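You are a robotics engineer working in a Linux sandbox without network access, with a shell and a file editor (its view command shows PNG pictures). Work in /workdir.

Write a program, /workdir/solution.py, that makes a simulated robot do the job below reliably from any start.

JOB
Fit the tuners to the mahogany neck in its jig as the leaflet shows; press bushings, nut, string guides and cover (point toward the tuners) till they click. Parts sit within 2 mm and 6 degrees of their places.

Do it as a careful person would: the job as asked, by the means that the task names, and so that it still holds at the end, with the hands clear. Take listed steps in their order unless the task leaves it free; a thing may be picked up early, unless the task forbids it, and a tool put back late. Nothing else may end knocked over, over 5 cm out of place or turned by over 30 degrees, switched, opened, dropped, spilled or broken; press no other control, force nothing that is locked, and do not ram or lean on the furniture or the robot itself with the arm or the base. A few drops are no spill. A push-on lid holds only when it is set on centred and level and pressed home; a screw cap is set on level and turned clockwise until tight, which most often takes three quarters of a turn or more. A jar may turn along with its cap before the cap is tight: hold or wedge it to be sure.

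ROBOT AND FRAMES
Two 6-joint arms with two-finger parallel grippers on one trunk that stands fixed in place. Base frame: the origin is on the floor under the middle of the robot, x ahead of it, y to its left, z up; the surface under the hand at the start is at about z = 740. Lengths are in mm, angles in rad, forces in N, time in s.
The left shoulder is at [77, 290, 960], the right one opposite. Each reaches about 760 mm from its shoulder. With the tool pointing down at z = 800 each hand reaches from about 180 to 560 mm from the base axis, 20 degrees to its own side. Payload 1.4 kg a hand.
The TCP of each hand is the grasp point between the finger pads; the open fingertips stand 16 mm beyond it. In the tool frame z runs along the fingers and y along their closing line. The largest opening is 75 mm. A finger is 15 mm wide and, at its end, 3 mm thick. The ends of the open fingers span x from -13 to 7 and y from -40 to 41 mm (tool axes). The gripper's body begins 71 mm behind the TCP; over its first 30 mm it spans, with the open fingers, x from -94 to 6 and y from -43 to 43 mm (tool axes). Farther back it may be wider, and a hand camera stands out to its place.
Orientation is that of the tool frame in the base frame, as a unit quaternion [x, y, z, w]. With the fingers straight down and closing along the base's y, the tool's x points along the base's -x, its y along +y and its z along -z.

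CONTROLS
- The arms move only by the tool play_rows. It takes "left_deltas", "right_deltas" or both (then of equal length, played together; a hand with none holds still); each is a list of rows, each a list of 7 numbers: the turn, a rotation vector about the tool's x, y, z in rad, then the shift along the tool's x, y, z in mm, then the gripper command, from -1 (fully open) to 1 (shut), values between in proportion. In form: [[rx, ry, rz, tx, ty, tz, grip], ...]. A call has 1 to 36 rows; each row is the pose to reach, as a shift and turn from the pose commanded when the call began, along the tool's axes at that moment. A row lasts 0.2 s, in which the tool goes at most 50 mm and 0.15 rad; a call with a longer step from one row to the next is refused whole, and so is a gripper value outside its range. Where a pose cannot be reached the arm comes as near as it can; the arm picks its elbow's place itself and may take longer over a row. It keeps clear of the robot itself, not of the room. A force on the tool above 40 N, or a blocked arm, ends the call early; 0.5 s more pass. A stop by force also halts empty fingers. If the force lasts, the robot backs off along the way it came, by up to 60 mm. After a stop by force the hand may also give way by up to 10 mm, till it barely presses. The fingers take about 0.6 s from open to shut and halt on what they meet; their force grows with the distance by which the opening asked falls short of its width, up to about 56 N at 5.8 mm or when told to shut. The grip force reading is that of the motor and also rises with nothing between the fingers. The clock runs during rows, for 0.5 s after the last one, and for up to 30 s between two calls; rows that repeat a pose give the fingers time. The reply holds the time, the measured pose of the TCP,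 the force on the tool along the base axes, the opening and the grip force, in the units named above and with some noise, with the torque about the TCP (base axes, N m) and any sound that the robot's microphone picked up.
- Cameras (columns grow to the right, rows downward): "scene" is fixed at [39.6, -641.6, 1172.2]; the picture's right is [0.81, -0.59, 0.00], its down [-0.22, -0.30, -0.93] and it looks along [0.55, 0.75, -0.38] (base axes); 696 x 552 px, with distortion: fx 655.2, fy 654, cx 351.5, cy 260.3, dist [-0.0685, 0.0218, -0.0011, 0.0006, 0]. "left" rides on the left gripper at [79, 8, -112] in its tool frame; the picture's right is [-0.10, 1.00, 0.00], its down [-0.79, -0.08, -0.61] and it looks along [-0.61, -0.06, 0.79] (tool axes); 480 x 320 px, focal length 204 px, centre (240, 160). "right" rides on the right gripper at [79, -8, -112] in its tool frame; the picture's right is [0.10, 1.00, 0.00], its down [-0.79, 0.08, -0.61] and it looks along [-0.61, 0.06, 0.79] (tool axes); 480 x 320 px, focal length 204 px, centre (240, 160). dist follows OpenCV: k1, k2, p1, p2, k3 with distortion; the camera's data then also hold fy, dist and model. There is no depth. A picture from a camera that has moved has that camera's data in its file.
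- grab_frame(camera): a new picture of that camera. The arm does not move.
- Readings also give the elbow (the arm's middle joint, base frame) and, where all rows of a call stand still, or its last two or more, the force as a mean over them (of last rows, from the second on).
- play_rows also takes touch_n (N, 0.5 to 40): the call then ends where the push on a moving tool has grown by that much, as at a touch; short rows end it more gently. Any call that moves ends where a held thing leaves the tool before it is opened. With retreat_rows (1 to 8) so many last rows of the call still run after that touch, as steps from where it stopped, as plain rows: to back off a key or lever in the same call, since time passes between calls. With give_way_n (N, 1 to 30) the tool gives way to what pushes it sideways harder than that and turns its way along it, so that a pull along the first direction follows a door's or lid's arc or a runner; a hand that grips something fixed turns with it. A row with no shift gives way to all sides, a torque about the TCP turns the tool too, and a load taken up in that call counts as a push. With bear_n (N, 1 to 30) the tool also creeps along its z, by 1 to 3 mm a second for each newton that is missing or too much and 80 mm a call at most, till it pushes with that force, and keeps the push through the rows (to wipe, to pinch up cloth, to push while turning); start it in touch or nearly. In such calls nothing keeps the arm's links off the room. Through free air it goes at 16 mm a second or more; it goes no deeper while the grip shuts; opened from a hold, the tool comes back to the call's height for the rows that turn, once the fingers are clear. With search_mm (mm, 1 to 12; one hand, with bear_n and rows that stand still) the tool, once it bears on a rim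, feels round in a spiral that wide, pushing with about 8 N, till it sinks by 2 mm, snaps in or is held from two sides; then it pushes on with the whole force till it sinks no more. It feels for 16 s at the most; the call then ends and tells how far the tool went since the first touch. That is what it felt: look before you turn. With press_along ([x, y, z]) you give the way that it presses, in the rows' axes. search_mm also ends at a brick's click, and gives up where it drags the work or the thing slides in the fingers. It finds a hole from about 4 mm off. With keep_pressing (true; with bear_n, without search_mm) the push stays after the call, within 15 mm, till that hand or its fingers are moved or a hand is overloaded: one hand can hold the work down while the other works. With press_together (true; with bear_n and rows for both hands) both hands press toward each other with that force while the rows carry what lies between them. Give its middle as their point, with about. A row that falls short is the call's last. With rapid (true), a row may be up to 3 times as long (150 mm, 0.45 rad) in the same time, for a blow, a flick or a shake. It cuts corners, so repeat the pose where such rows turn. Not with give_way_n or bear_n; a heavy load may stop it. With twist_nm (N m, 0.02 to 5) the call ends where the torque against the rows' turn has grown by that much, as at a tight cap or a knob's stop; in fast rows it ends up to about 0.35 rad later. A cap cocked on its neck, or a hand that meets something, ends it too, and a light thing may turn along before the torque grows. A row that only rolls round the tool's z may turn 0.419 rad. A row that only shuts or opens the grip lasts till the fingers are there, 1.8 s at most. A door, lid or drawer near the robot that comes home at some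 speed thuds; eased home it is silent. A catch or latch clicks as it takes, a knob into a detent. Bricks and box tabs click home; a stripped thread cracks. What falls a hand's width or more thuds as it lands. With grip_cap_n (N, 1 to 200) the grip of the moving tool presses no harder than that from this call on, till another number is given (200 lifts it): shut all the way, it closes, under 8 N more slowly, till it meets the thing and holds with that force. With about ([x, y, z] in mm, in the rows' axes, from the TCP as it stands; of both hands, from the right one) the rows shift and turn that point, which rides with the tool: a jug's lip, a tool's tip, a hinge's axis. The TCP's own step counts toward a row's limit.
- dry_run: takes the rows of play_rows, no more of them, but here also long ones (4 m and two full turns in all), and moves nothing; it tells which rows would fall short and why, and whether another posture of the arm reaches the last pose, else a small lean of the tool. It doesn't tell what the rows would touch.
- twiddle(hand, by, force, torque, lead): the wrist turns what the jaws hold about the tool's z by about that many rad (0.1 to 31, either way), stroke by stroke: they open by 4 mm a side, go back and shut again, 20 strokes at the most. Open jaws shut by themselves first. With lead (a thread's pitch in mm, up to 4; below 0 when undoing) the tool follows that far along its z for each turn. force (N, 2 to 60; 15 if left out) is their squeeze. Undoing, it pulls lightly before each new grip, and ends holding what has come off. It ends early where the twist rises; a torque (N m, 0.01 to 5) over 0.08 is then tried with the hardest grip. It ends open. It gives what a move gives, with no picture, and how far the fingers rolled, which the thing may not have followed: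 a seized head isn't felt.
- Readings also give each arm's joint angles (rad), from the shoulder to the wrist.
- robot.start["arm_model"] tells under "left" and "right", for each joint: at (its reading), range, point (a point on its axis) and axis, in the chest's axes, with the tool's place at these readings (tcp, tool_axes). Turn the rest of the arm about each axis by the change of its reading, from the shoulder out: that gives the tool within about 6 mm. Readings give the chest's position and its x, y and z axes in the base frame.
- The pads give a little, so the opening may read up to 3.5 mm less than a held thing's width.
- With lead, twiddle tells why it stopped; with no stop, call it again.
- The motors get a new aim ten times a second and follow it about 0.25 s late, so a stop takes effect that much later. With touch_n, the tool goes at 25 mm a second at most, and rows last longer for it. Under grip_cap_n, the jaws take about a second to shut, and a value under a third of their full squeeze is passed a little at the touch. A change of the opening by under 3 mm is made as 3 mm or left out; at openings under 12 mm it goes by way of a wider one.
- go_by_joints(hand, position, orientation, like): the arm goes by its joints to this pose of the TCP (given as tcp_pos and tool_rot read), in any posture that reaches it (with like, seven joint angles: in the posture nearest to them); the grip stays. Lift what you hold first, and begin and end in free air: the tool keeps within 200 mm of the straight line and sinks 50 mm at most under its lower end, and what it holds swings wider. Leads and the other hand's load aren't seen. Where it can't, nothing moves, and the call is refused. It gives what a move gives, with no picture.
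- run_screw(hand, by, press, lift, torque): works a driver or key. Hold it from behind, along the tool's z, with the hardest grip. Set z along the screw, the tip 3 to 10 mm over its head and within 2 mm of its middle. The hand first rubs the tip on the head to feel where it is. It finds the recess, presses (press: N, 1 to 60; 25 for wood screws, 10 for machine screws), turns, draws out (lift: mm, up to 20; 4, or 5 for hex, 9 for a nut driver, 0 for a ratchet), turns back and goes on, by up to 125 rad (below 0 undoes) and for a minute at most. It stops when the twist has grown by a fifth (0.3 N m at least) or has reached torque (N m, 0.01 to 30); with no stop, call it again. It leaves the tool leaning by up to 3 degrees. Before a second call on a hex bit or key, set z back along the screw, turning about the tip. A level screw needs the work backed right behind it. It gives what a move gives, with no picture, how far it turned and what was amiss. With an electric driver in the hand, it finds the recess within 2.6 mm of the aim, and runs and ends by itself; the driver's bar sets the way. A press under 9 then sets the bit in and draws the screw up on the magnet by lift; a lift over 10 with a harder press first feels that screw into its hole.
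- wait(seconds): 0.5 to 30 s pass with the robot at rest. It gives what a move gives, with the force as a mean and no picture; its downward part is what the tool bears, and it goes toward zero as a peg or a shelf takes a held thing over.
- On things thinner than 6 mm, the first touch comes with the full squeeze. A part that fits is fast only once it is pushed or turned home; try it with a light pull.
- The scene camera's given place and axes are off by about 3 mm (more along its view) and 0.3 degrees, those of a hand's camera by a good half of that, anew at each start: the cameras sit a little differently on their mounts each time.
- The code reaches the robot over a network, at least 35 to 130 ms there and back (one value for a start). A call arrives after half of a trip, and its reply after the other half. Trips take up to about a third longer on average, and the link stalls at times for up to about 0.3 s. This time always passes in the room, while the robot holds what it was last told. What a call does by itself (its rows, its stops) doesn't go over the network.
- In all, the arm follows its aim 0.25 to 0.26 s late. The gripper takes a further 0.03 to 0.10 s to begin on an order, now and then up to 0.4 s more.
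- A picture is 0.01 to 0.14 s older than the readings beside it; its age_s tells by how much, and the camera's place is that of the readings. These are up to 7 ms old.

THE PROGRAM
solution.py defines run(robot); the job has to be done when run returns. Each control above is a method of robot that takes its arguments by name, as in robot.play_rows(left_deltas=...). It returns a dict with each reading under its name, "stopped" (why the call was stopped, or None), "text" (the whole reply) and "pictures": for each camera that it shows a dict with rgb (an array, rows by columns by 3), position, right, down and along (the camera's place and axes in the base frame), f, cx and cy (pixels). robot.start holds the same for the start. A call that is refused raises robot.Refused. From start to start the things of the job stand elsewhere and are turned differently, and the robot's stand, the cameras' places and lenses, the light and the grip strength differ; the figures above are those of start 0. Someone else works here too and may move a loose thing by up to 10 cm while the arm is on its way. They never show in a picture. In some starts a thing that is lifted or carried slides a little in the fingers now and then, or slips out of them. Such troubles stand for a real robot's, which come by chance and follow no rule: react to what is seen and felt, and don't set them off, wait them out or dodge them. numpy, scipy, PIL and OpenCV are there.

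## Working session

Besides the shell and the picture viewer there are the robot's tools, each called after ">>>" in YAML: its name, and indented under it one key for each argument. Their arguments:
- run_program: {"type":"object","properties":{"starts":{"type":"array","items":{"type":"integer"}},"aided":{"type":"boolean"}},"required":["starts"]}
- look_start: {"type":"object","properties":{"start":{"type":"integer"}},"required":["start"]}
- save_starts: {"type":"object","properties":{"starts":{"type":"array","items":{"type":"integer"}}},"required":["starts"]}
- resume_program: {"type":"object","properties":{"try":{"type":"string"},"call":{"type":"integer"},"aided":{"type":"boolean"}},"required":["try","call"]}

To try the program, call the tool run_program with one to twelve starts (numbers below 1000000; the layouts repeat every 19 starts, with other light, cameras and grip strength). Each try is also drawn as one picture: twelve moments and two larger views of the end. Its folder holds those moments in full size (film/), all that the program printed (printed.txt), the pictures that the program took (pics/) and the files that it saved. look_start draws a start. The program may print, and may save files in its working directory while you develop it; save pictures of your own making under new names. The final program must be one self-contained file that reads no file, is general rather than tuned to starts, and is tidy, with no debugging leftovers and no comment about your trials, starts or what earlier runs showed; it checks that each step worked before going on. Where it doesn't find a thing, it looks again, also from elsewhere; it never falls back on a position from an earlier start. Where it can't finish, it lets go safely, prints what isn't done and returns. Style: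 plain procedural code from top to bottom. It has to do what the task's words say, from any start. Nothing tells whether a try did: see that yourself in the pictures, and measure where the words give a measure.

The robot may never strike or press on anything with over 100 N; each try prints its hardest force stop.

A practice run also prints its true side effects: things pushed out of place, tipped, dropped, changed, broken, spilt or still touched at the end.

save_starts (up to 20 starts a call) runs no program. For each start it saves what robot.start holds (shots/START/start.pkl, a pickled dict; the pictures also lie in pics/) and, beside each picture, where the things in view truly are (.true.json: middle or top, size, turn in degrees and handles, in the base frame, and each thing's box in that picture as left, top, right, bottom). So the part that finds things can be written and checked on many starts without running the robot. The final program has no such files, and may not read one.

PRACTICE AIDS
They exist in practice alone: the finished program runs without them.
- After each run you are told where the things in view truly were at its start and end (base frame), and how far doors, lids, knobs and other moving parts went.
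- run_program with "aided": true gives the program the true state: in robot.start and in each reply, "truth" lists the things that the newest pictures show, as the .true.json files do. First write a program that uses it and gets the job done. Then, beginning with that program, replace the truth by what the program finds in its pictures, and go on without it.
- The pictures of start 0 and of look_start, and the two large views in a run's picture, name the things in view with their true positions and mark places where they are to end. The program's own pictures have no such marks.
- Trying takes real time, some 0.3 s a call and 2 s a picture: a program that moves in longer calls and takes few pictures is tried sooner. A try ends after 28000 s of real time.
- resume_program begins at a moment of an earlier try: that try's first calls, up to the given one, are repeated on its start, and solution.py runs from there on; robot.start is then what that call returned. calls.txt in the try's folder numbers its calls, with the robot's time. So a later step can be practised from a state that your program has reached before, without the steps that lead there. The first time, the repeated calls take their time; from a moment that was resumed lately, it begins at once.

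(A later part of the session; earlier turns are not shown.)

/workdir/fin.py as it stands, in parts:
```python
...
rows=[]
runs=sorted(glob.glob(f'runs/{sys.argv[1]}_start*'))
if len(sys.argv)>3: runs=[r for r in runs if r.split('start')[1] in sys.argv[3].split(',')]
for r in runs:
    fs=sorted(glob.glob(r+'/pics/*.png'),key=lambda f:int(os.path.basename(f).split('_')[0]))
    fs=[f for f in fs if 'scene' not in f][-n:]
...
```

```bash
cd /workdir && cat src/z_run.py src/k_fit.py
```

```text
# ---------------------------------------------------------------- the job

def lay_down(hand):
    """Lowers whatever is between the fingers until it touches, and lets go of it."""
    arm = S.arm[hand]
    arm.held, arm.load = None, 0.0
    glide(hand, shifted(tool_pose(hand), (TABLE + 12 - tool_pose(hand)[2, 3]) * Z), 5, touch_n=12)
    set_fingers(hand, arm.width + 25)


def free_hands():
    """Leaves both hands open and up, setting down what they still hold."""
    for hand, arm in S.arm.items():
        if arm.held and arm.held.kind == "neck":
            put_neck_down()
        elif arm.held:
            rise(hand)
            set_aside(hand)
        if arm.load:
            bear(hand, 0.0)
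        if arm.grip > 0.9 and arm.width > 20:
            lay_down(hand)
        elif arm.grip > 0.6:
            set_fingers(hand, 22)
        rise(hand)


def see_jig():
    """Finds the jig again, which may have been dragged a little; what stands in it has gone along."""
    before = S.body["jig"]
    for _ in range(3):
        known = S.body["jig"]
        disturb("jig", [0, 0, 0.02, 6, 6, 0], 240 * Y, ["neck"] if neck_is_on_posts() else [])
        views = overview(apply(known, np.outer([-50, 30, 490], Y))[:, :2], 250, 30.0)
        if neck_is_on_posts() and sum(view.neck_matches for view in views) < 60:
            seat = inverse(S.body["neck"]) @ S.body["jig"]
            see_neck()
            if abs(S.body["neck"][2, 3] - NECK_LEVEL) < 2:
                S.body["jig"] = S.body["neck"] @ seat
        note("jig", moved=twist_between(known, S.body["jig"]))
        if length(twist_between(known, S.body["jig"])[3:]) < 3:
            break
    for part in S.parts:
        if part.fitted or part.lodged:
            part.frame = S.body["jig"] @ inverse(before) @ part.frame


def accomplish(task, step, *details):
    """Takes a step of the job, and takes it afresh after each setback."""
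    outer = S.setbacks
    for S.setbacks in range(14):
        try:
            free_hands()
            if S.setbacks and S.neck_known:
                see_jig()
            if S.missed_at is not None:
                spot, S.missed_at = S.missed_at, None
                search_round(spot)
            step(*details)
            S.setbacks = outer
            for arm in S.arm.values():
                arm.refused = []
            return
        except (Setback, S.robot.Refused) as trouble:
            print(f"{task}: {trouble}")
            note("setback", trouble=str(trouble))
    raise Defeat


def check_neck():
    """Sets the neck straight again if the pressing has shifted it."""
    see_neck()
    note("final", off=list(neck_offsets(neck_goal())))
    if not neck_is_down(1.8):
        mount_neck()


def withdraw():
    """Takes the hands away from the work; what can't be set down in good order is lowered until it touches."""
    for hand, arm in S.arm.items():
        try:
            free_hands()
        except (Setback, S.robot.Refused):
            pass
        try:
            if arm.held:
                lay_down(hand)
            park(hand)
        except (Setback, S.robot.Refused) as trouble:
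            print(f"The {hand} hand stays where it is: {trouble}")


# The steps in the leaflet's order: name, function, and the function's arguments.
STEPS = [("finding the things", survey), ("the tuners", seat_tuners), ("the neck", mount_neck),
         *((f"bushing {k + 1}", fit_part, "bushing", (x, y, 8.1)) for k, (x, y) in enumerate(POSTS)),
         ("the nut", fit_part, "nut", (0, 103.55, 20.3)), ("the cover", fit_part, "cover", (0, 74, 7.9)),
         *((f"string guide {k + 1}", fit_part, "guide", (x, y, 7.6)) for k, (x, y) in enumerate(GUIDE_HOLES)),
         ("the last check of the neck", check_neck)]


def run(robot):
    begin(robot)
    work()


def work():
    try:
        for step in STEPS[S.done:]:
            accomplish(*step)
            S.done += 1
            checkpoint(step[0])
        print("All parts are fitted.")
    except Defeat:
        print("Not done:", ", ".join(step[0] for step in STEPS[S.done:]))
    withdraw()


# ---------------------------------------------------------------- the push fits

def note_neck_in_place():
    """Drops the landmarks that the neck now hides, and takes the tuners to stand in its holes."""
    S.marks = S.marks[(S.marks[:, 16] != list(BODY_STATE).index("jig")) | (S.marks[:, 2] <= 760)]
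    for part in S.parts:
        if part.fitted:
            x, y = min(POSTS, key=lambda post: length(part.frame[:2, 3] - on_neck(*post, 0)[:2, 3]))
            part.frame[:2, 3] = on_neck(x, y, 0)[:2, 3]
    S.clicks = 0


def on_neck(x, y, z):
    return S.body["neck"] @ pose(position=(x, y, z))


# For each push fit: how far above home the part first meets its place, how far above home it is let go
# (0 if it is pressed home while held), the height of the face to press on, and the fingers' opening for that.
FITS = {"bushing": Record(rim=18.2, release=4.5, face=9.0, opening=9.0),
        "nut": Record(rim=5.7, release=0.0, face=9.5, opening=0.0),
        "cover": Record(rim=6.1, release=2.2, face=8.9, opening=0.0),
        "guide": Record(rim=6.4, release=0.0, face=15.7, opening=0.0)}
RIDGE = 2.9  # so far above home the nut stands on the ridge before its slot
FORCES = (14, 20, 25, 29, 33)


def press_home(part):
    """Presses on a part that stands in its place, with the hand turned otherwise than in earlier attempts."""
    fit, local = FITS[part.kind], inverse(S.body["neck"]) @ part.frame
    map_obstacles(*(each for each in S.parts if length(each.frame[:2, 3] - part.frame[:2, 3]) < 5))
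    tools, tips = pressing_poses((part.frame @ [0, 0, fit.face, 1])[:3], (0, *range(10, 41, 5)))
    costs = {hand: pose_cost(hand, tools, fit.opening, 0) - 0.5 * (hand == S.active) for hand in HANDS}
    for hand, tool in part.failed:
        costs[hand] += 1.5 * np.exp(-(length(tools[:, :3, 0] - tool[:3, 0]) / 0.6) ** 2)
    hand = min(HANDS, key=lambda each: costs[each].min())
    if costs[hand].min() == np.inf:
        raise Setback(f"no hand can press on the {part.kind}")
    tool, edge = tools[costs[hand].argmin()], tips[costs[hand].argmin()]
    part.failed.append((hand, tool))
    note("pressplan", hand=hand, cost=costs[hand].min(), yaw=costs[hand].argmin() // 8 * 10, pitch=costs[hand].argmin() % 8 * 5 + 5)
    S.arm[hand].grip = 1 - 25 / 37.5
    travel(hand, shifted(tool, 24 * Z))
    set_fingers(hand, fit.opening)
    settle(hand, shifted(tool, 12 * Z), 1.5, 2, 3, edge, pace=5)
    look(hand)
    tool = shifted(tool, (S.body["neck"] @ local - part.frame)[:3, 3])
    for _ in range(3):
        settle(hand, shifted(tool, 3.5 * Z), 0.7, 1.5, 4, edge)
        settle(hand, tool, 0, 0, 1, edge)
        if length(miss_of(hand, tool, edge)[:2]) < 1.1:
            break
    note("touch", part=part, miss=miss_of(hand, tool, edge))
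    press(hand, edge, FORCES)
    glide(hand, shifted(tool, 22 * Z), 6)
    set_fingers(hand, 25)
    jolt()


def jolt():
    """Allows that a press has shifted the neck and the jig a little."""
    for name in ("neck", "jig"):
        disturb(name, [0, 0, 0.001, 0.4, 0.4, 0], 240 * Y)


def slide_into_slot(hand, goal):
    """Lands the held nut on the ridge, slides it against the end of the fingerboard and presses, until it clicks or has sunk in."""
    along = S.body["neck"][:3, 1]
    for tap in range(12):
        aim = twisted(goal, np.r_[0, 0, 0.5 * DEG * np.sqrt(tap) * np.sin(2.4 * tap), 0, 0, 0])
        if tap and tap % 3 == 0:
            bring(hand, shifted(goal, (RIDGE + 9) * Z - 2.3 * along), 2, 2, 2)
            see_held(hand)
        bring(hand, shifted(aim, (RIDGE + 2) * Z - 2.3 * along), 0.8, 1.0, 4)
        landed = bear_down(hand, shifted(aim, -2.3 * along), RIDGE - 3)[2]
        for push, drop in ((2.5, -0.3), (3.5, 1), (1, 3)):
            off = bear_down(hand, shifted(aim, push * along), landed - drop) + push * along
            note("slide", landed=landed, off=off, swing=twist_between(goal, tool_pose(hand) @ S.arm[hand].held.frame)[:3] / DEG)
        if off[2] < landed + 1.2 and S.clicks < 1:
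            note("inhand", part=Record(kind="nut", frame=tool_pose(hand) @ S.arm[hand].held.frame))
            press_held(hand, FORCES[:2])
        if S.clicks > 0 or (off[2] < min(landed - 1.6, RIDGE - 1) and off @ along > -1.2):
            return
    raise Setback("the nut won't go into its slot")


def insert(kind, place):
    """Brings a loose part to its place on the neck and lets it go there, pressed home if the grip allows."""
    fit = FITS[kind]
    hand = fetch(kind, shifted(on_neck(*place), fit.release * Z))
    goal = hold_over(hand, equal_goals(kind, shifted(on_neck(*place), fit.release * Z)), fit.rim - fit.release + 7)
    goal = pose(goal[:3, :3], on_neck(*place)[:3, 3])
    if kind == "nut":
        slide_into_slot(hand, goal)
    else:
        lower_into(hand, goal, fit.rim, fit.release)
    if not fit.release and S.clicks < 1:
        note("inhand", part=Record(kind=kind, frame=tool_pose(hand) @ S.arm[hand].held.frame))
        press_held(hand, FORCES)
    jolt()
    return let_go(hand)


def fit_part(kind, place):
    """Puts a part in its place on the neck and presses it until it clicks.

    A part that has clicked is fast in the neck and is not touched again.
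    """
    if S.clicks < 1:
        part = found_in_place(kind, on_neck(*place), 3.5) or insert(kind, place)
    for attempt in range(6):
        if S.clicks < 1 and attempt % 2 == 0 and not confirm(part, on_neck(*place), 3.0, 2.2, -1.5, 4.5, 13 * DEG):
            if attempt or part.lodged:
                raise Setback(f"the {kind} doesn't sit in its place")
            part.frame = pose(part.frame[:3, :3], on_neck(*place)[:3, 3] + Z)
        if S.clicks < 1:
            part.fitted = False
            press_home(part)
    if S.clicks < 1:
        part.lodged, part.failed = True, []
        raise Setback(f"the {kind} doesn't click")
    part = enter(kind, on_neck(*place))
    part.fitted = True
    drop_covered_marks(part)
    S.clicks = 0


def drop_covered_marks(part):
    """Drops the neck's landmarks under a fitted part."""
    hull = apply(inverse(S.body["neck"]) @ part.frame, S.shapes[part.kind].hull)[:, :2]
    covered = np.all((S.marks[:, :2] > hull.min(0) - 1.5) & (S.marks[:, :2] < hull.max(0) + 1.5), 1)
    S.marks = S.marks[~(covered & (S.marks[:, 16] == list(BODY_STATE).index("neck")))]
```

```bash
cd /workdir && cat > fin2.py <<'E'
# close crop of the head in the last pictures that show it: python fin2.py RUNNO
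import sys,glob,os,cv2,numpy as np
rows=[]
for r in sorted(glob.glob(f'runs/{sys.argv[1]}_start*')):
    fs=sorted(glob.glob(r+'/pics/*.png'),key=lambda f:int(os.path.basename(f).split('_')[0]))
    fs=[f for f in fs if 'scene' not in f][-6:]
    ims=[]
    for f in fs:
        im=cv2.imread(f);g=np.clip(im*(110/max(im.mean(),40)),0,255).astype('uint8')
        b,gr,rd=[g[...,i].astype(float) for i in range(3)]
        m=((rd>1.55*gr)&(rd>60)&(rd>1.7*b)).astype('uint8')
        m=cv2.morphologyEx(m,cv2.MORPH_OPEN,np.ones((5,5),'uint8'))
        n,l,st,c=cv2.connectedComponentsWithStats(m)
        if n<2: continue
        k=1+st[1:,4].argmax()
        x,y=np.clip(c[k],[130,100],[350,220]).astype(int)
        crop=cv2.resize(g[y-100:y+100,x-130:x+130],None,fx=1.85,fy=1.85,interpolation=cv2.INTER_CUBIC)
        cv2.putText(crop,r.split('start')[1]+' '+os.path.basename(f),(4,14),0,0.5,(0,255,255),1)
        ims.append((st[k,4],crop))
    ims.sort(key=lambda t:-t[0])
    rows+= [i for _,i in ims[:2]]
while len(rows)%4: rows.append(np.zeros_like(rows[0]))
cv2.imwrite('v/a.png',np.vstack([np.hstack(rows[i:i+4]) for i in range(0,len(rows),4)]))
E
python fin2.py 099
```

```text
(no output)
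```

View /workdir/v/a.png

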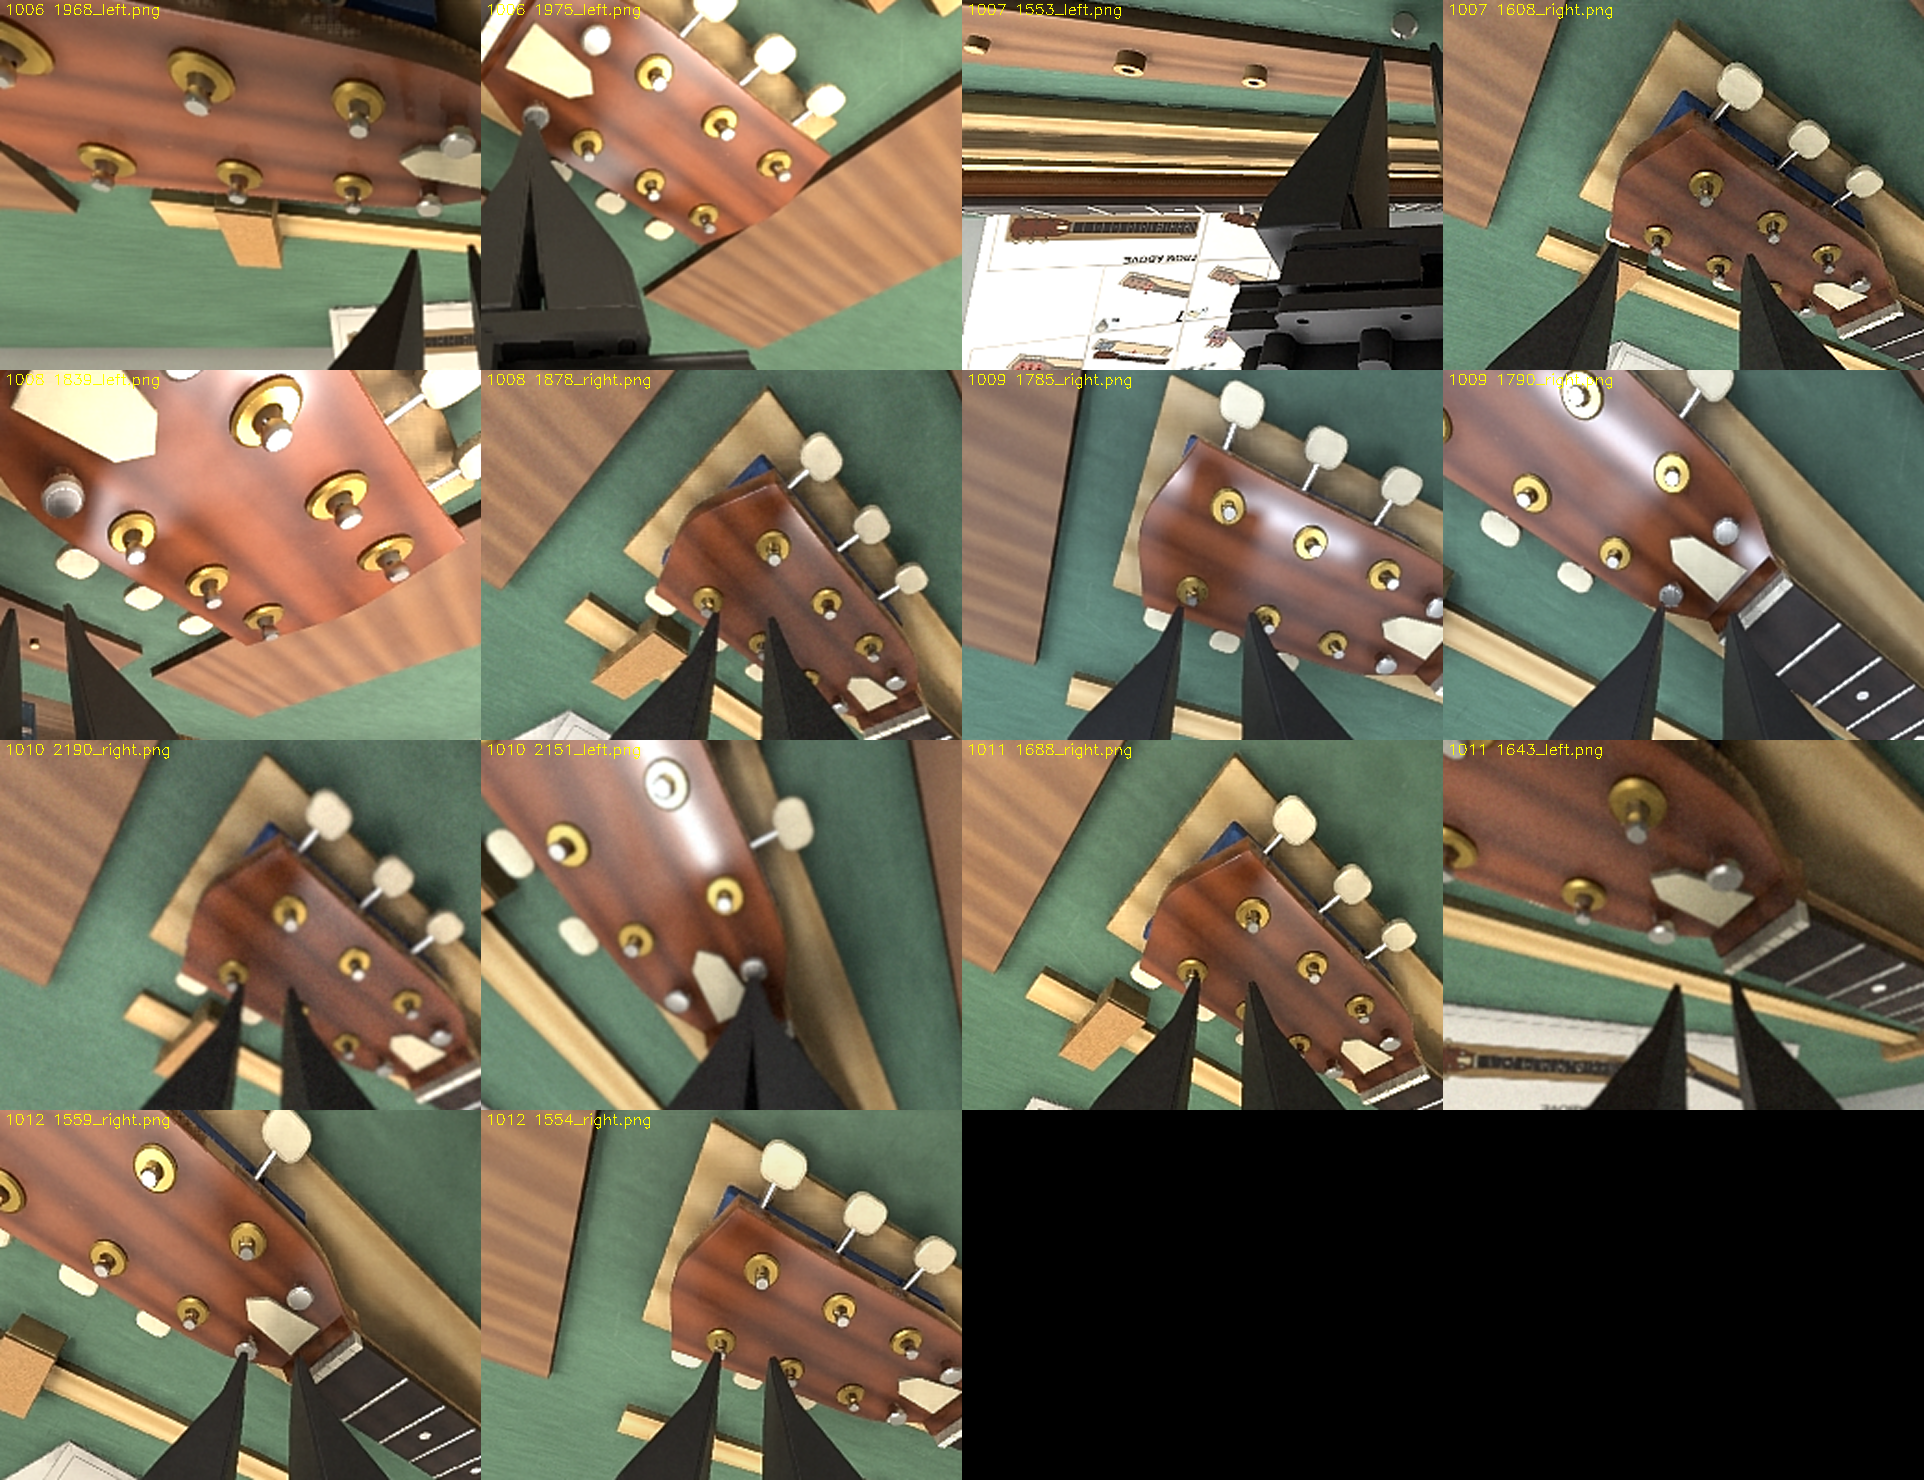

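View /workdir/runs/099_start1009/film.png

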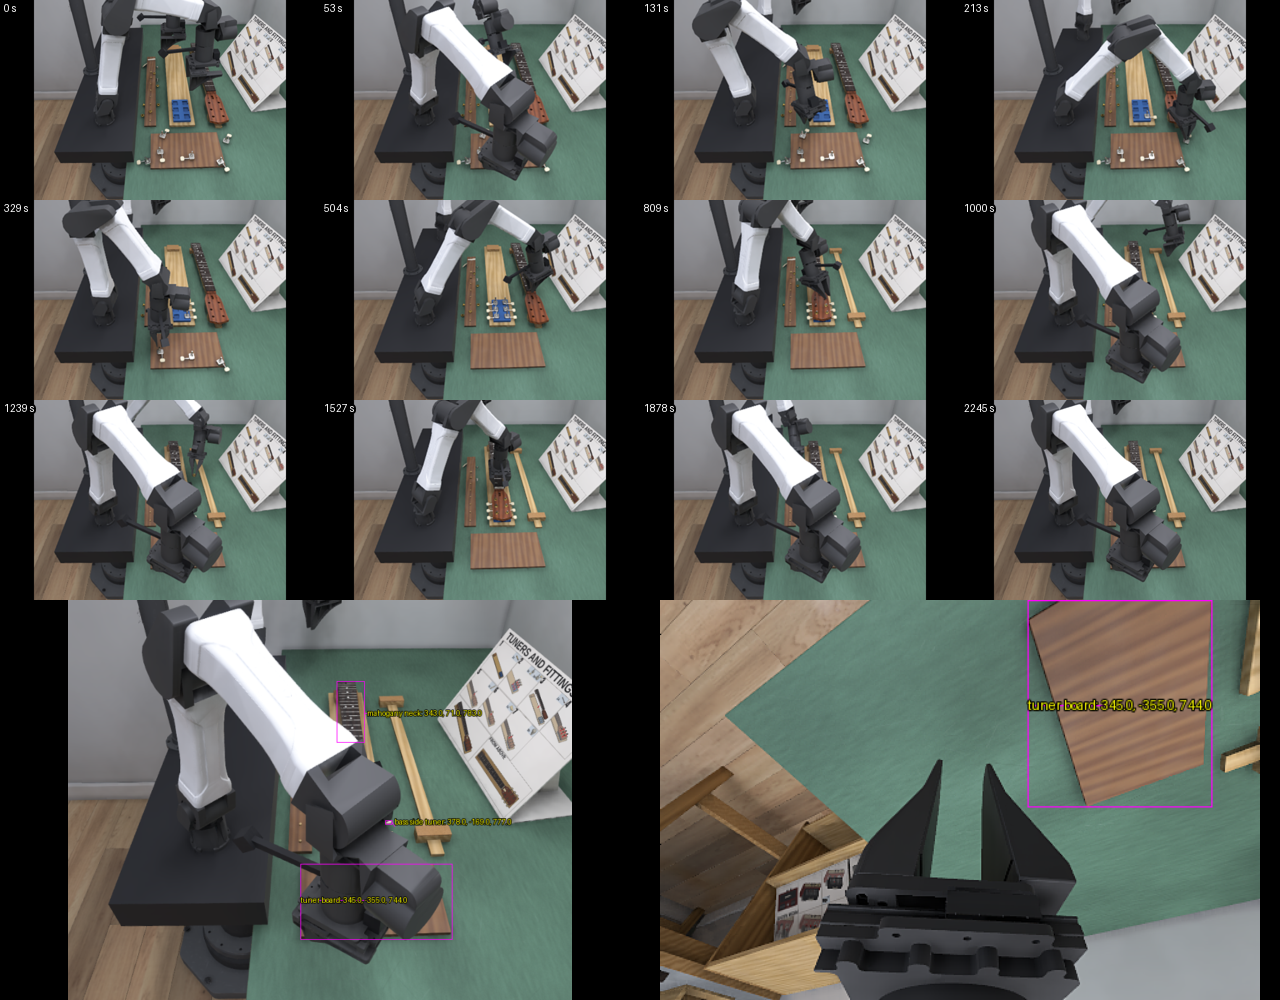

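```bash
cd /workdir && cat src/f_survey.py && cat n4.py
```

```text
# ---------------------------------------------------------------- getting to know the bench

def view_of(hand, target, distance, **options):
    tool, cost = viewpoint(hand, np.array(target, float), distance, **options)
    if np.isinf(cost):
        raise Setback(f"the {hand} camera can't get there")
    travel(hand, tool, np.inf)
    return look(hand)


def nest_sides_found(view):
    """How many of the nest's sides lie in the picture just where they should."""
    marks = outline_marks("jig", "nest", rectangle(*SLABS["nest"][1:]), 4)
    found = match_marks(view, view.camera, marks[:, :3], marks[:, 3:6], marks, np.full(len(marks), 3.5))[1]
    return sum(np.mean(found[marks[:, 3:6] @ way > 0.9]) > 0.35 for way in (X, Y, -X, -Y))


def find_nest(hand, first):
    """Looks for the nest, centres the camera on it and ties the arm to the bench."""
    for guess in ((0, 0), (0, 0), (-100, -100), (-100, 100), (100, 100), (100, -100)):
        target = np.r_[guess, 762.0]
        for _ in range(4):
            travel(hand, viewpoint(hand, target, 290, steepness=15 * DEG)[0], np.inf)
            view = snap(hand)
            middle = nest_in(view)
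            if middle is None or length(middle[:2] - target[:2]) < 35:
                break
            target[:2] = middle[:2]
        if middle is None:
            continue
        if first:
            S.origin = S.origin + middle
            view.camera = shifted(view.camera, -middle)
        saved = S.state.copy(), S.spread.copy(), dict(S.body)
        if nest_sides_found(anchor(view)) == 4 and view.matches > max(100 - 20 * S.setbacks, 50):
            return view
        S.state, S.spread, S.body = saved
    raise Setback("the nest wasn't found")


def measure_fingers(hand):
    """Sees the fingers against the bench at three openings."""
    shots = []
    for width in (75, 45, 20):
        set_fingers(hand, width)
        shots.append((snap(hand), S.arm[hand].width))
    fit_fingers(hand, shots)


SURVEY = {"right": [(0, -110), (-130, -150), (-130, -270), (0, -260), (130, -270), (130, -140), (120, 20), (-130, -30)],
          "left": [(130, 130), (130, 300), (110, 460), (0, 480), (-130, 450), (-130, 330), (-130, 210), (-130, 90)]}
BENCH_AREAS = (((TABLE_FRONT, 80), (-90, 540)), ((TABLE_FRONT, 210), (-350, -90)))
# Tones of mahogany in the light, of mahogany in the shade and of rosewood, and how far they vary.
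NECK_WOODS = (((0.67, -0.05, -0.25), (0.08, 0.1, 0.6)), ((0.78, -0.25, -0.8), (0.1, 0.16, 0.5)), ((0.39, 0.1, -0.7), (0.07, 0.06, 0.5)))


def neck_pattern():
    """Points on and round the neck: how each counts for mahogany, for rosewood and for a bright spot, and from where it is seen."""
    top = [(x, y, HEAD_TOP, 0, 0, -3) for x, y in POSTS]
    top += [(0, y, FINGERBOARD_TOP, 0, 0, 3) for y in (187.5, 245.3, 297, 343, 452.5, 481.3, 506.5)]
    shank, flanks = [(neck_half_width(y), y) for y in np.linspace(115, 535, 12)], []
    for side in (1, -1):
        for gap, sign in ((-12, 0.5), (-4, 1), (4, -0.7), (12, -0.4)):
            top += [(side * (x + gap), y, HEAD_TOP, sign, 0, 0) for x, y in HEAD_SIDE[1:]]
            top += [(side * 12, -68 - gap, HEAD_TOP, sign, 0, 0)]
            top += [(side * (x + gap), y, FINGERBOARD_TOP, 0, sign, 0) for x, y in shank]
            top += [(side * 12, y, FINGERBOARD_TOP, 0, sign, 0) for y in (NUT_EDGE - gap, NECK_END + gap)]
        flank = [row for x, y in HEAD_SIDE[1:] for row in ((x, y, 3.5, 1, 0), (x, y, 10.5, 1, 0), (x, y, -4, -0.7, 0), (-x, y, 19, -0.7, 0))]
        flank += [row for x, y in shank for row in ((x, y, 23, -0.3, 1), (x - 1, y, 16, 1, -0.3), (x - 5, y, 9, 0.5, 0), (x, y, 30, -0.7, 0), (10, y, -7, -0.4, 0))]
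        flank += [(x, y + gap * way, z, sign, 0) for x, y, way in ((38, -61, -1), (27, NECK_END, 1)) for z in (4, 10) for gap, sign in ((-5, 1), (12, -1))]
        flanks += [(side * x, *rest, 0, side, 0, 0) for x, *rest in flank]
    return np.vstack([np.c_[top, np.tile(Z, (len(top), 1))], flanks])


def neck_signs(view):
    """Where a picture shows mahogany, rosewood and bright spots, with a blank margin round it."""
    tone = cv2.GaussianBlur(view.tone, (0, 0), 1.2)
    lit, shaded, rosewood = (np.exp(-np.sum(((tone - mean) / spread) ** 2, -1) / 2) - 0.25 for mean, spread in NECK_WOODS)
    spots = np.clip(3 * (tone[..., 2] - cv2.GaussianBlur(tone[..., 2], (0, 0), 6)), -1, 1)
    signs = np.dstack([np.maximum(lit, shaded), rosewood, spots]) * (view.mask == 0)[..., None]
    return np.pad(signs, ((20, 20), (20, 20), (0, 0))).astype(np.float32)


def neck_scores(frames, views, signs):
    """How well the neck's pattern fits the signs in the views, for each of these poses."""
    pattern, scores = neck_pattern().astype(np.float32), 0
    for view, sign in zip(views, signs):
        cameras = (inverse(frames) @ view.camera).astype(np.float32)
        sights = pattern[:, :3] - cameras[:, None, :3, 3]
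        local = sights @ cameras[:, :3, :3]
        pixels = local[..., :2] * (FOCAL / np.maximum(local[..., 2:], 1)) + (CENTRE + 20).astype(np.float32)
        facing = np.clip(-2 * np.sum(sights * pattern[:, 6:], -1) / length(sights) - 0.5, 0, 1) * (local[..., 2] > 20)
        scores = scores + np.einsum("nij,ij,ni->n", sample(sign, pixels), pattern[:, 3:6], facing)
    return scores


def find_neck(views, centre, shifts, turns, roll=0.0):
    """Finds the neck within so much of a centre and a roll, and tells how well it fits: many guesses are improved, and ever fewer kept."""
    signs, chance = [neck_signs(view) for view in views], np.random.default_rng(S.setbacks)
    limits = np.r_[turns, shifts]
    guesses = (np.c_[chance.triangular(-1, 0, 1, (16000, 3)), chance.uniform(-1, 1, (16000, 3))] * limits)[:, None]
    for blur, kept in zip((9, 8, 7, 6, 5, 4, 4, 3, 3, 2, 2, 2, 1.5, 1.5, 1, 1), np.geomspace(300, 2, 16).astype(int)):
        changes = guesses.reshape(-1, 6)
        frames = pose(turn(changes[:, :3] * [1, 0, 1]) @ turn(np.outer(changes[:, 1] + roll, Y)), centre + changes[:, 3:]) @ pose(position=-NECK_CORE)
        blurred = [cv2.GaussianBlur(sign, (0, 0), blur) for sign in signs]
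        score = np.concatenate([neck_scores(batch, views, blurred) for batch in np.array_split(frames, 32)])
        scores = score.reshape(len(guesses), -1)
        best = guesses[np.arange(len(guesses)), scores.argmax(1)][np.argsort(-scores.max(1))[:kept]]
        steps = chance.normal(size=(kept, 4000 // kept, 6)) * blur * [0.002, 0.03, 0.003, 0.7, 2, 1]
        steps *= chance.uniform(0, 1, steps.shape) ** 2 * (np.arange(4000 // kept) > 0)[:, None]
        guesses = np.clip(best[:, None] + 2 * steps, -limits, limits)
    expect_body("neck", frames[score.argmax()], np.minimum([0.005, 0.03, 0.006, 1.5, 1.5, 1.5], limits), NECK_BALANCE * Y)
    return score.max()


def survey():
    """Ties both arms to the bench, and finds the neck and the loose parts."""
    S.parts, S.cradle, S.neck_known, views = [], None, False, []
    forget()
    expect_bench()
    for hand in ("right", "left"):
        views.append(find_nest(hand, hand == "right"))
        measure_fingers(hand)
        views += [view_of(hand, (x, y, 750), 210) for x, y in SURVEY[hand]]
    centre_origin()
    views = [view for view in views if view.matches > 40]
    find_neck(views, (135, 250, 764 + NECK_CORE[2]), (60, 60, 1), (0.002, 0.005, 0.1))
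    S.cradle, S.neck_known, S.marks = S.body["neck"], True, np.vstack([bench_marks(), neck_marks()])
    map_ground()
    for area in BENCH_AREAS:
        S.parts += find_parts(views, area, S.parts)
    note("survey", views=views, found=S.parts)


def overview(targets, distance, widest=9.0):
    """Pictures of these places on the bench, each by the hand that gets there most easily."""
    costs = [{hand: viewpoint(hand, np.r_[target, 750.0], distance)[1] + 0.004 * length(target + S.origin[:2] - [200, 300 * SIDE[hand]])
              for hand in HANDS} for target in targets]
    views = []
    for hand in sorted(HANDS, key=lambda each: each != S.active):
        for target, cost in zip(targets, costs):
            tool = viewpoint(hand, np.r_[target, 750.0], distance)[0]
            if hand == min(cost, key=cost.get) and cost[hand] < np.inf and can_reach(hand, [tool]):
                travel(hand, tool, np.inf)
                views.append(look(hand, widest))
    return views


def views_behind(views, area, count):
    """These views, and up to so many more of the places in an area that they leave hidden."""
    map_obstacles()
    spots = np.array([(x, y, 0.0) for x in np.arange(*area[0], 4) for y in np.arange(*area[1], 4)])
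    spots[:, 2], fresh = ground_at(spots) + 6, views
    for _ in range(count):
        for view in fresh:
            pixels, depth = project(view.camera, spots)
            line = spots + np.multiply.outer(np.arange(2, 60, 3), unit(view.camera[:3, 3] - spots))
            spots = spots[(depth > 300) | (sample(view.mask, pixels, cv2.INTER_NEAREST) > 0) | np.any(ground_at(line) > line[..., 2], 0)]
        if len(spots) < 6:
            break
        company = np.array([np.sum(length(spots - spot) < 30) for spot in spots])
        spot = spots[np.argmax(np.minimum(company, 30) - length(spots[:, :2] - np.mean(area, 1)) / 12)]
        spots, fresh = spots[length(spots - spot) > 20], close_views(spot, 35, 1)
        views = views + fresh
    return views


def recount(views, area):
    """Strikes off the loose parts that have left an area, and adds those that are new in it."""
    map_ground()
    for part in [part for part in S.parts if not part.fitted and not part.lodged]:
        showing = views_on(views, middle_of(part))
        if showing and lies_within(part, area):
            seen = refit(part.kind, showing, part.frame, np.diag([0.01, 0.01, 0.02, 1, 1, 0.1]))
            if seen.colour < 0.1:
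                S.parts.remove(part)
    found = find_parts(views, area, [part for part in S.parts if not is_doubtful(part)])
    S.parts = [part for part in S.parts if not (is_doubtful(part) and any(overlap(each, part) for each in found))] + found
    note("recount", views=views, found=found)


def search_round(spot):
    """Looks round the place where a part went missing."""
    x, y = np.clip(spot[:2], [-90, -280], [110, 480])
    corners = [(x + i * 55, y + j * 55) for i, j in ((-1, -1), (1, -1), (1, 1), (-1, 1))]
    views = views_behind(overview(np.array(corners), 210), ((x - 70, x + 70), (y - 70, y + 70)), 2)
    recount(views, np.c_[np.minimum(spot[:2], (x, y)) - 130, np.maximum(spot[:2], (x, y)) + 130])


def search_bench():
    """Lists the loose parts anew, from other places each time."""
    S.searches += 1
    targets = np.array(SURVEY["right"] + SURVEY["left"] + [(0, 0), (0, 160), (0, 320), (210, -130), (210, -290)]) + 45 * np.sin(S.searches * np.array([2.1, 1.3]))
    views = views_behind(overview(targets, 190), ((-170, 170), (-280, 480)), 4 + 2 * S.searches)
    S.parts = [part for part in S.parts if part.fitted or part.lodged]
    recount(views, ((TABLE_FRONT, 310), (-440, 620)))
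from t8h import *
import os
def neck_skin():
    """Patches of the neck's surface: place, normal, and area as mahogany, as rosewood"""
    rows=[]
    def band(section,ys,rose):
        for y0,y1 in zip(ys,ys[1:]):
            y=(y0+y1)/2;P=np.array(section(y),float)
            for a,b,r in zip(P,np.roll(P,-1,0),rose):
                n=max(round(length(b-a)/7),1);d=(b-a)
                for k in range(n):
                    p=a+d*(k+.5)/n;A=length(d)/n*(y1-y0)
                    rows.append((p[0],y,p[1],d[1]/length(d),0,-d[0]/length(d),A*(1-r),A*r))
    hw=lambda y:np.interp(y,*np.array(HEAD_SIDE[1:]).T[::-1])
    band(lambda y:[(-hw(y),0),(hw(y),0),(hw(y),14),(-hw(y),14)],np.linspace(-67,100,9),[0]*4)
    def sh(y):
        w=neck_half_width(y);r=[(w*.45,1.5),(w*.85,9),(w,20),(w,26)] if y<491 else [(w*.45,0),(w,0),(w,20),(w,26)]
        return r+[(-x,z) for x,z in r[::-1]]
    band(sh,np.r_[106,115,np.linspace(130,491,8),510,530,545],[0,0,1,1,1,0,0,0])
    return np.array(rows,'f4')
SK=neck_skin()
BIAS=float(os.environ.get('B',0.4));G=float(os.environ.get('G',0.2))
def signs(view):
    tone = cv2.GaussianBlur(view.tone, (0, 0), 0.8)
    lit, shaded, rosewood = (np.exp(-np.sum(((tone - mean) / spread) ** 2, -1) / 4) for mean, spread in NECK_WOODS)
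    m=np.maximum(lit,shaded)
    s = (np.dstack([np.maximum(m,.5*rosewood), np.maximum(rosewood,.5*m)])-BIAS) * (view.mask == 0)[..., None]
    return np.pad(s, ((20, 20), (20, 20), (0, 0))).astype(np.float32)
def scores(frames, views, signs):
    total=0
    up=np.clip(2*(frames[:,2,:3]@SK[:,3:6].T)+1,0,1).astype('f4')
    for view, sign in zip(views, signs):
        cameras = (inverse(frames) @ view.camera).astype(np.float32)
        sights = SK[:, :3] - cameras[:, None, :3, 3]
        local = sights @ cameras[:, :3, :3]
        pixels = local[..., :2] * (FOCAL / np.maximum(local[..., 2:], 1)) + (CENTRE + 20).astype(np.float32)
        d=length(sights)
        facing = np.maximum(-np.einsum('nij,ij->ni',sights,SK[:,3:6])/d,0)
        facing=facing*np.clip(facing/G,0,1)*up*(local[...,2]>20)
        total = total + np.einsum("nij,ij,ni->n", sample(sign, pixels), SK[:, 6:8], facing)
    return total/100
import lib
lib.neck_signs=signs;lib.neck_scores=scores
def true_core(e):
    t=[t for t in e['truth'] if 'mahog' in t['name']]
    if not t: return None
    t=t[0];return np.r_[np.array(t['centre'])-S.origin,t.get('tilt',0),t['yaw']+90]
def cases(runs,n=1):
    for run in runs:
        own=glob.glob(f'runs/{run}/ck_*.pkl')
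        load(run if own else [r.split('/')[1] for r in sorted(glob.glob('runs/0[6-8]*_'+run.split('_')[1]+'/ck_*.pkl')) if r.split('/')[1]<run][-1])
        for e in list(entries(run,lambda e:e['what']=='findneck'))[:n]:
            if true_core(e) is not None: yield run,e,[fat(v) for v in e['views']],true_core(e)
if __name__=='__main__':
  print(len(SK))
  for run,e,V,T in cases(sys.argv[2:],int(sys.argv[1])):
        t0=time.time();S.setbacks=1
        sc=find_neck(V,(T[0]+30,255,780),(110,110,25),(0.07,1.1,0.4),0.4)
        F=S.body['neck'];r=turn_of(F)/DEG
        print(run,e['call'],'true',T.round(0),'got',apply(F,np.array([[0,236.5,13.3]]))[0].round(1),r.round(1),'score %.0f'%sc,'%.0fs'%(time.time()-t0),flush=True)
```

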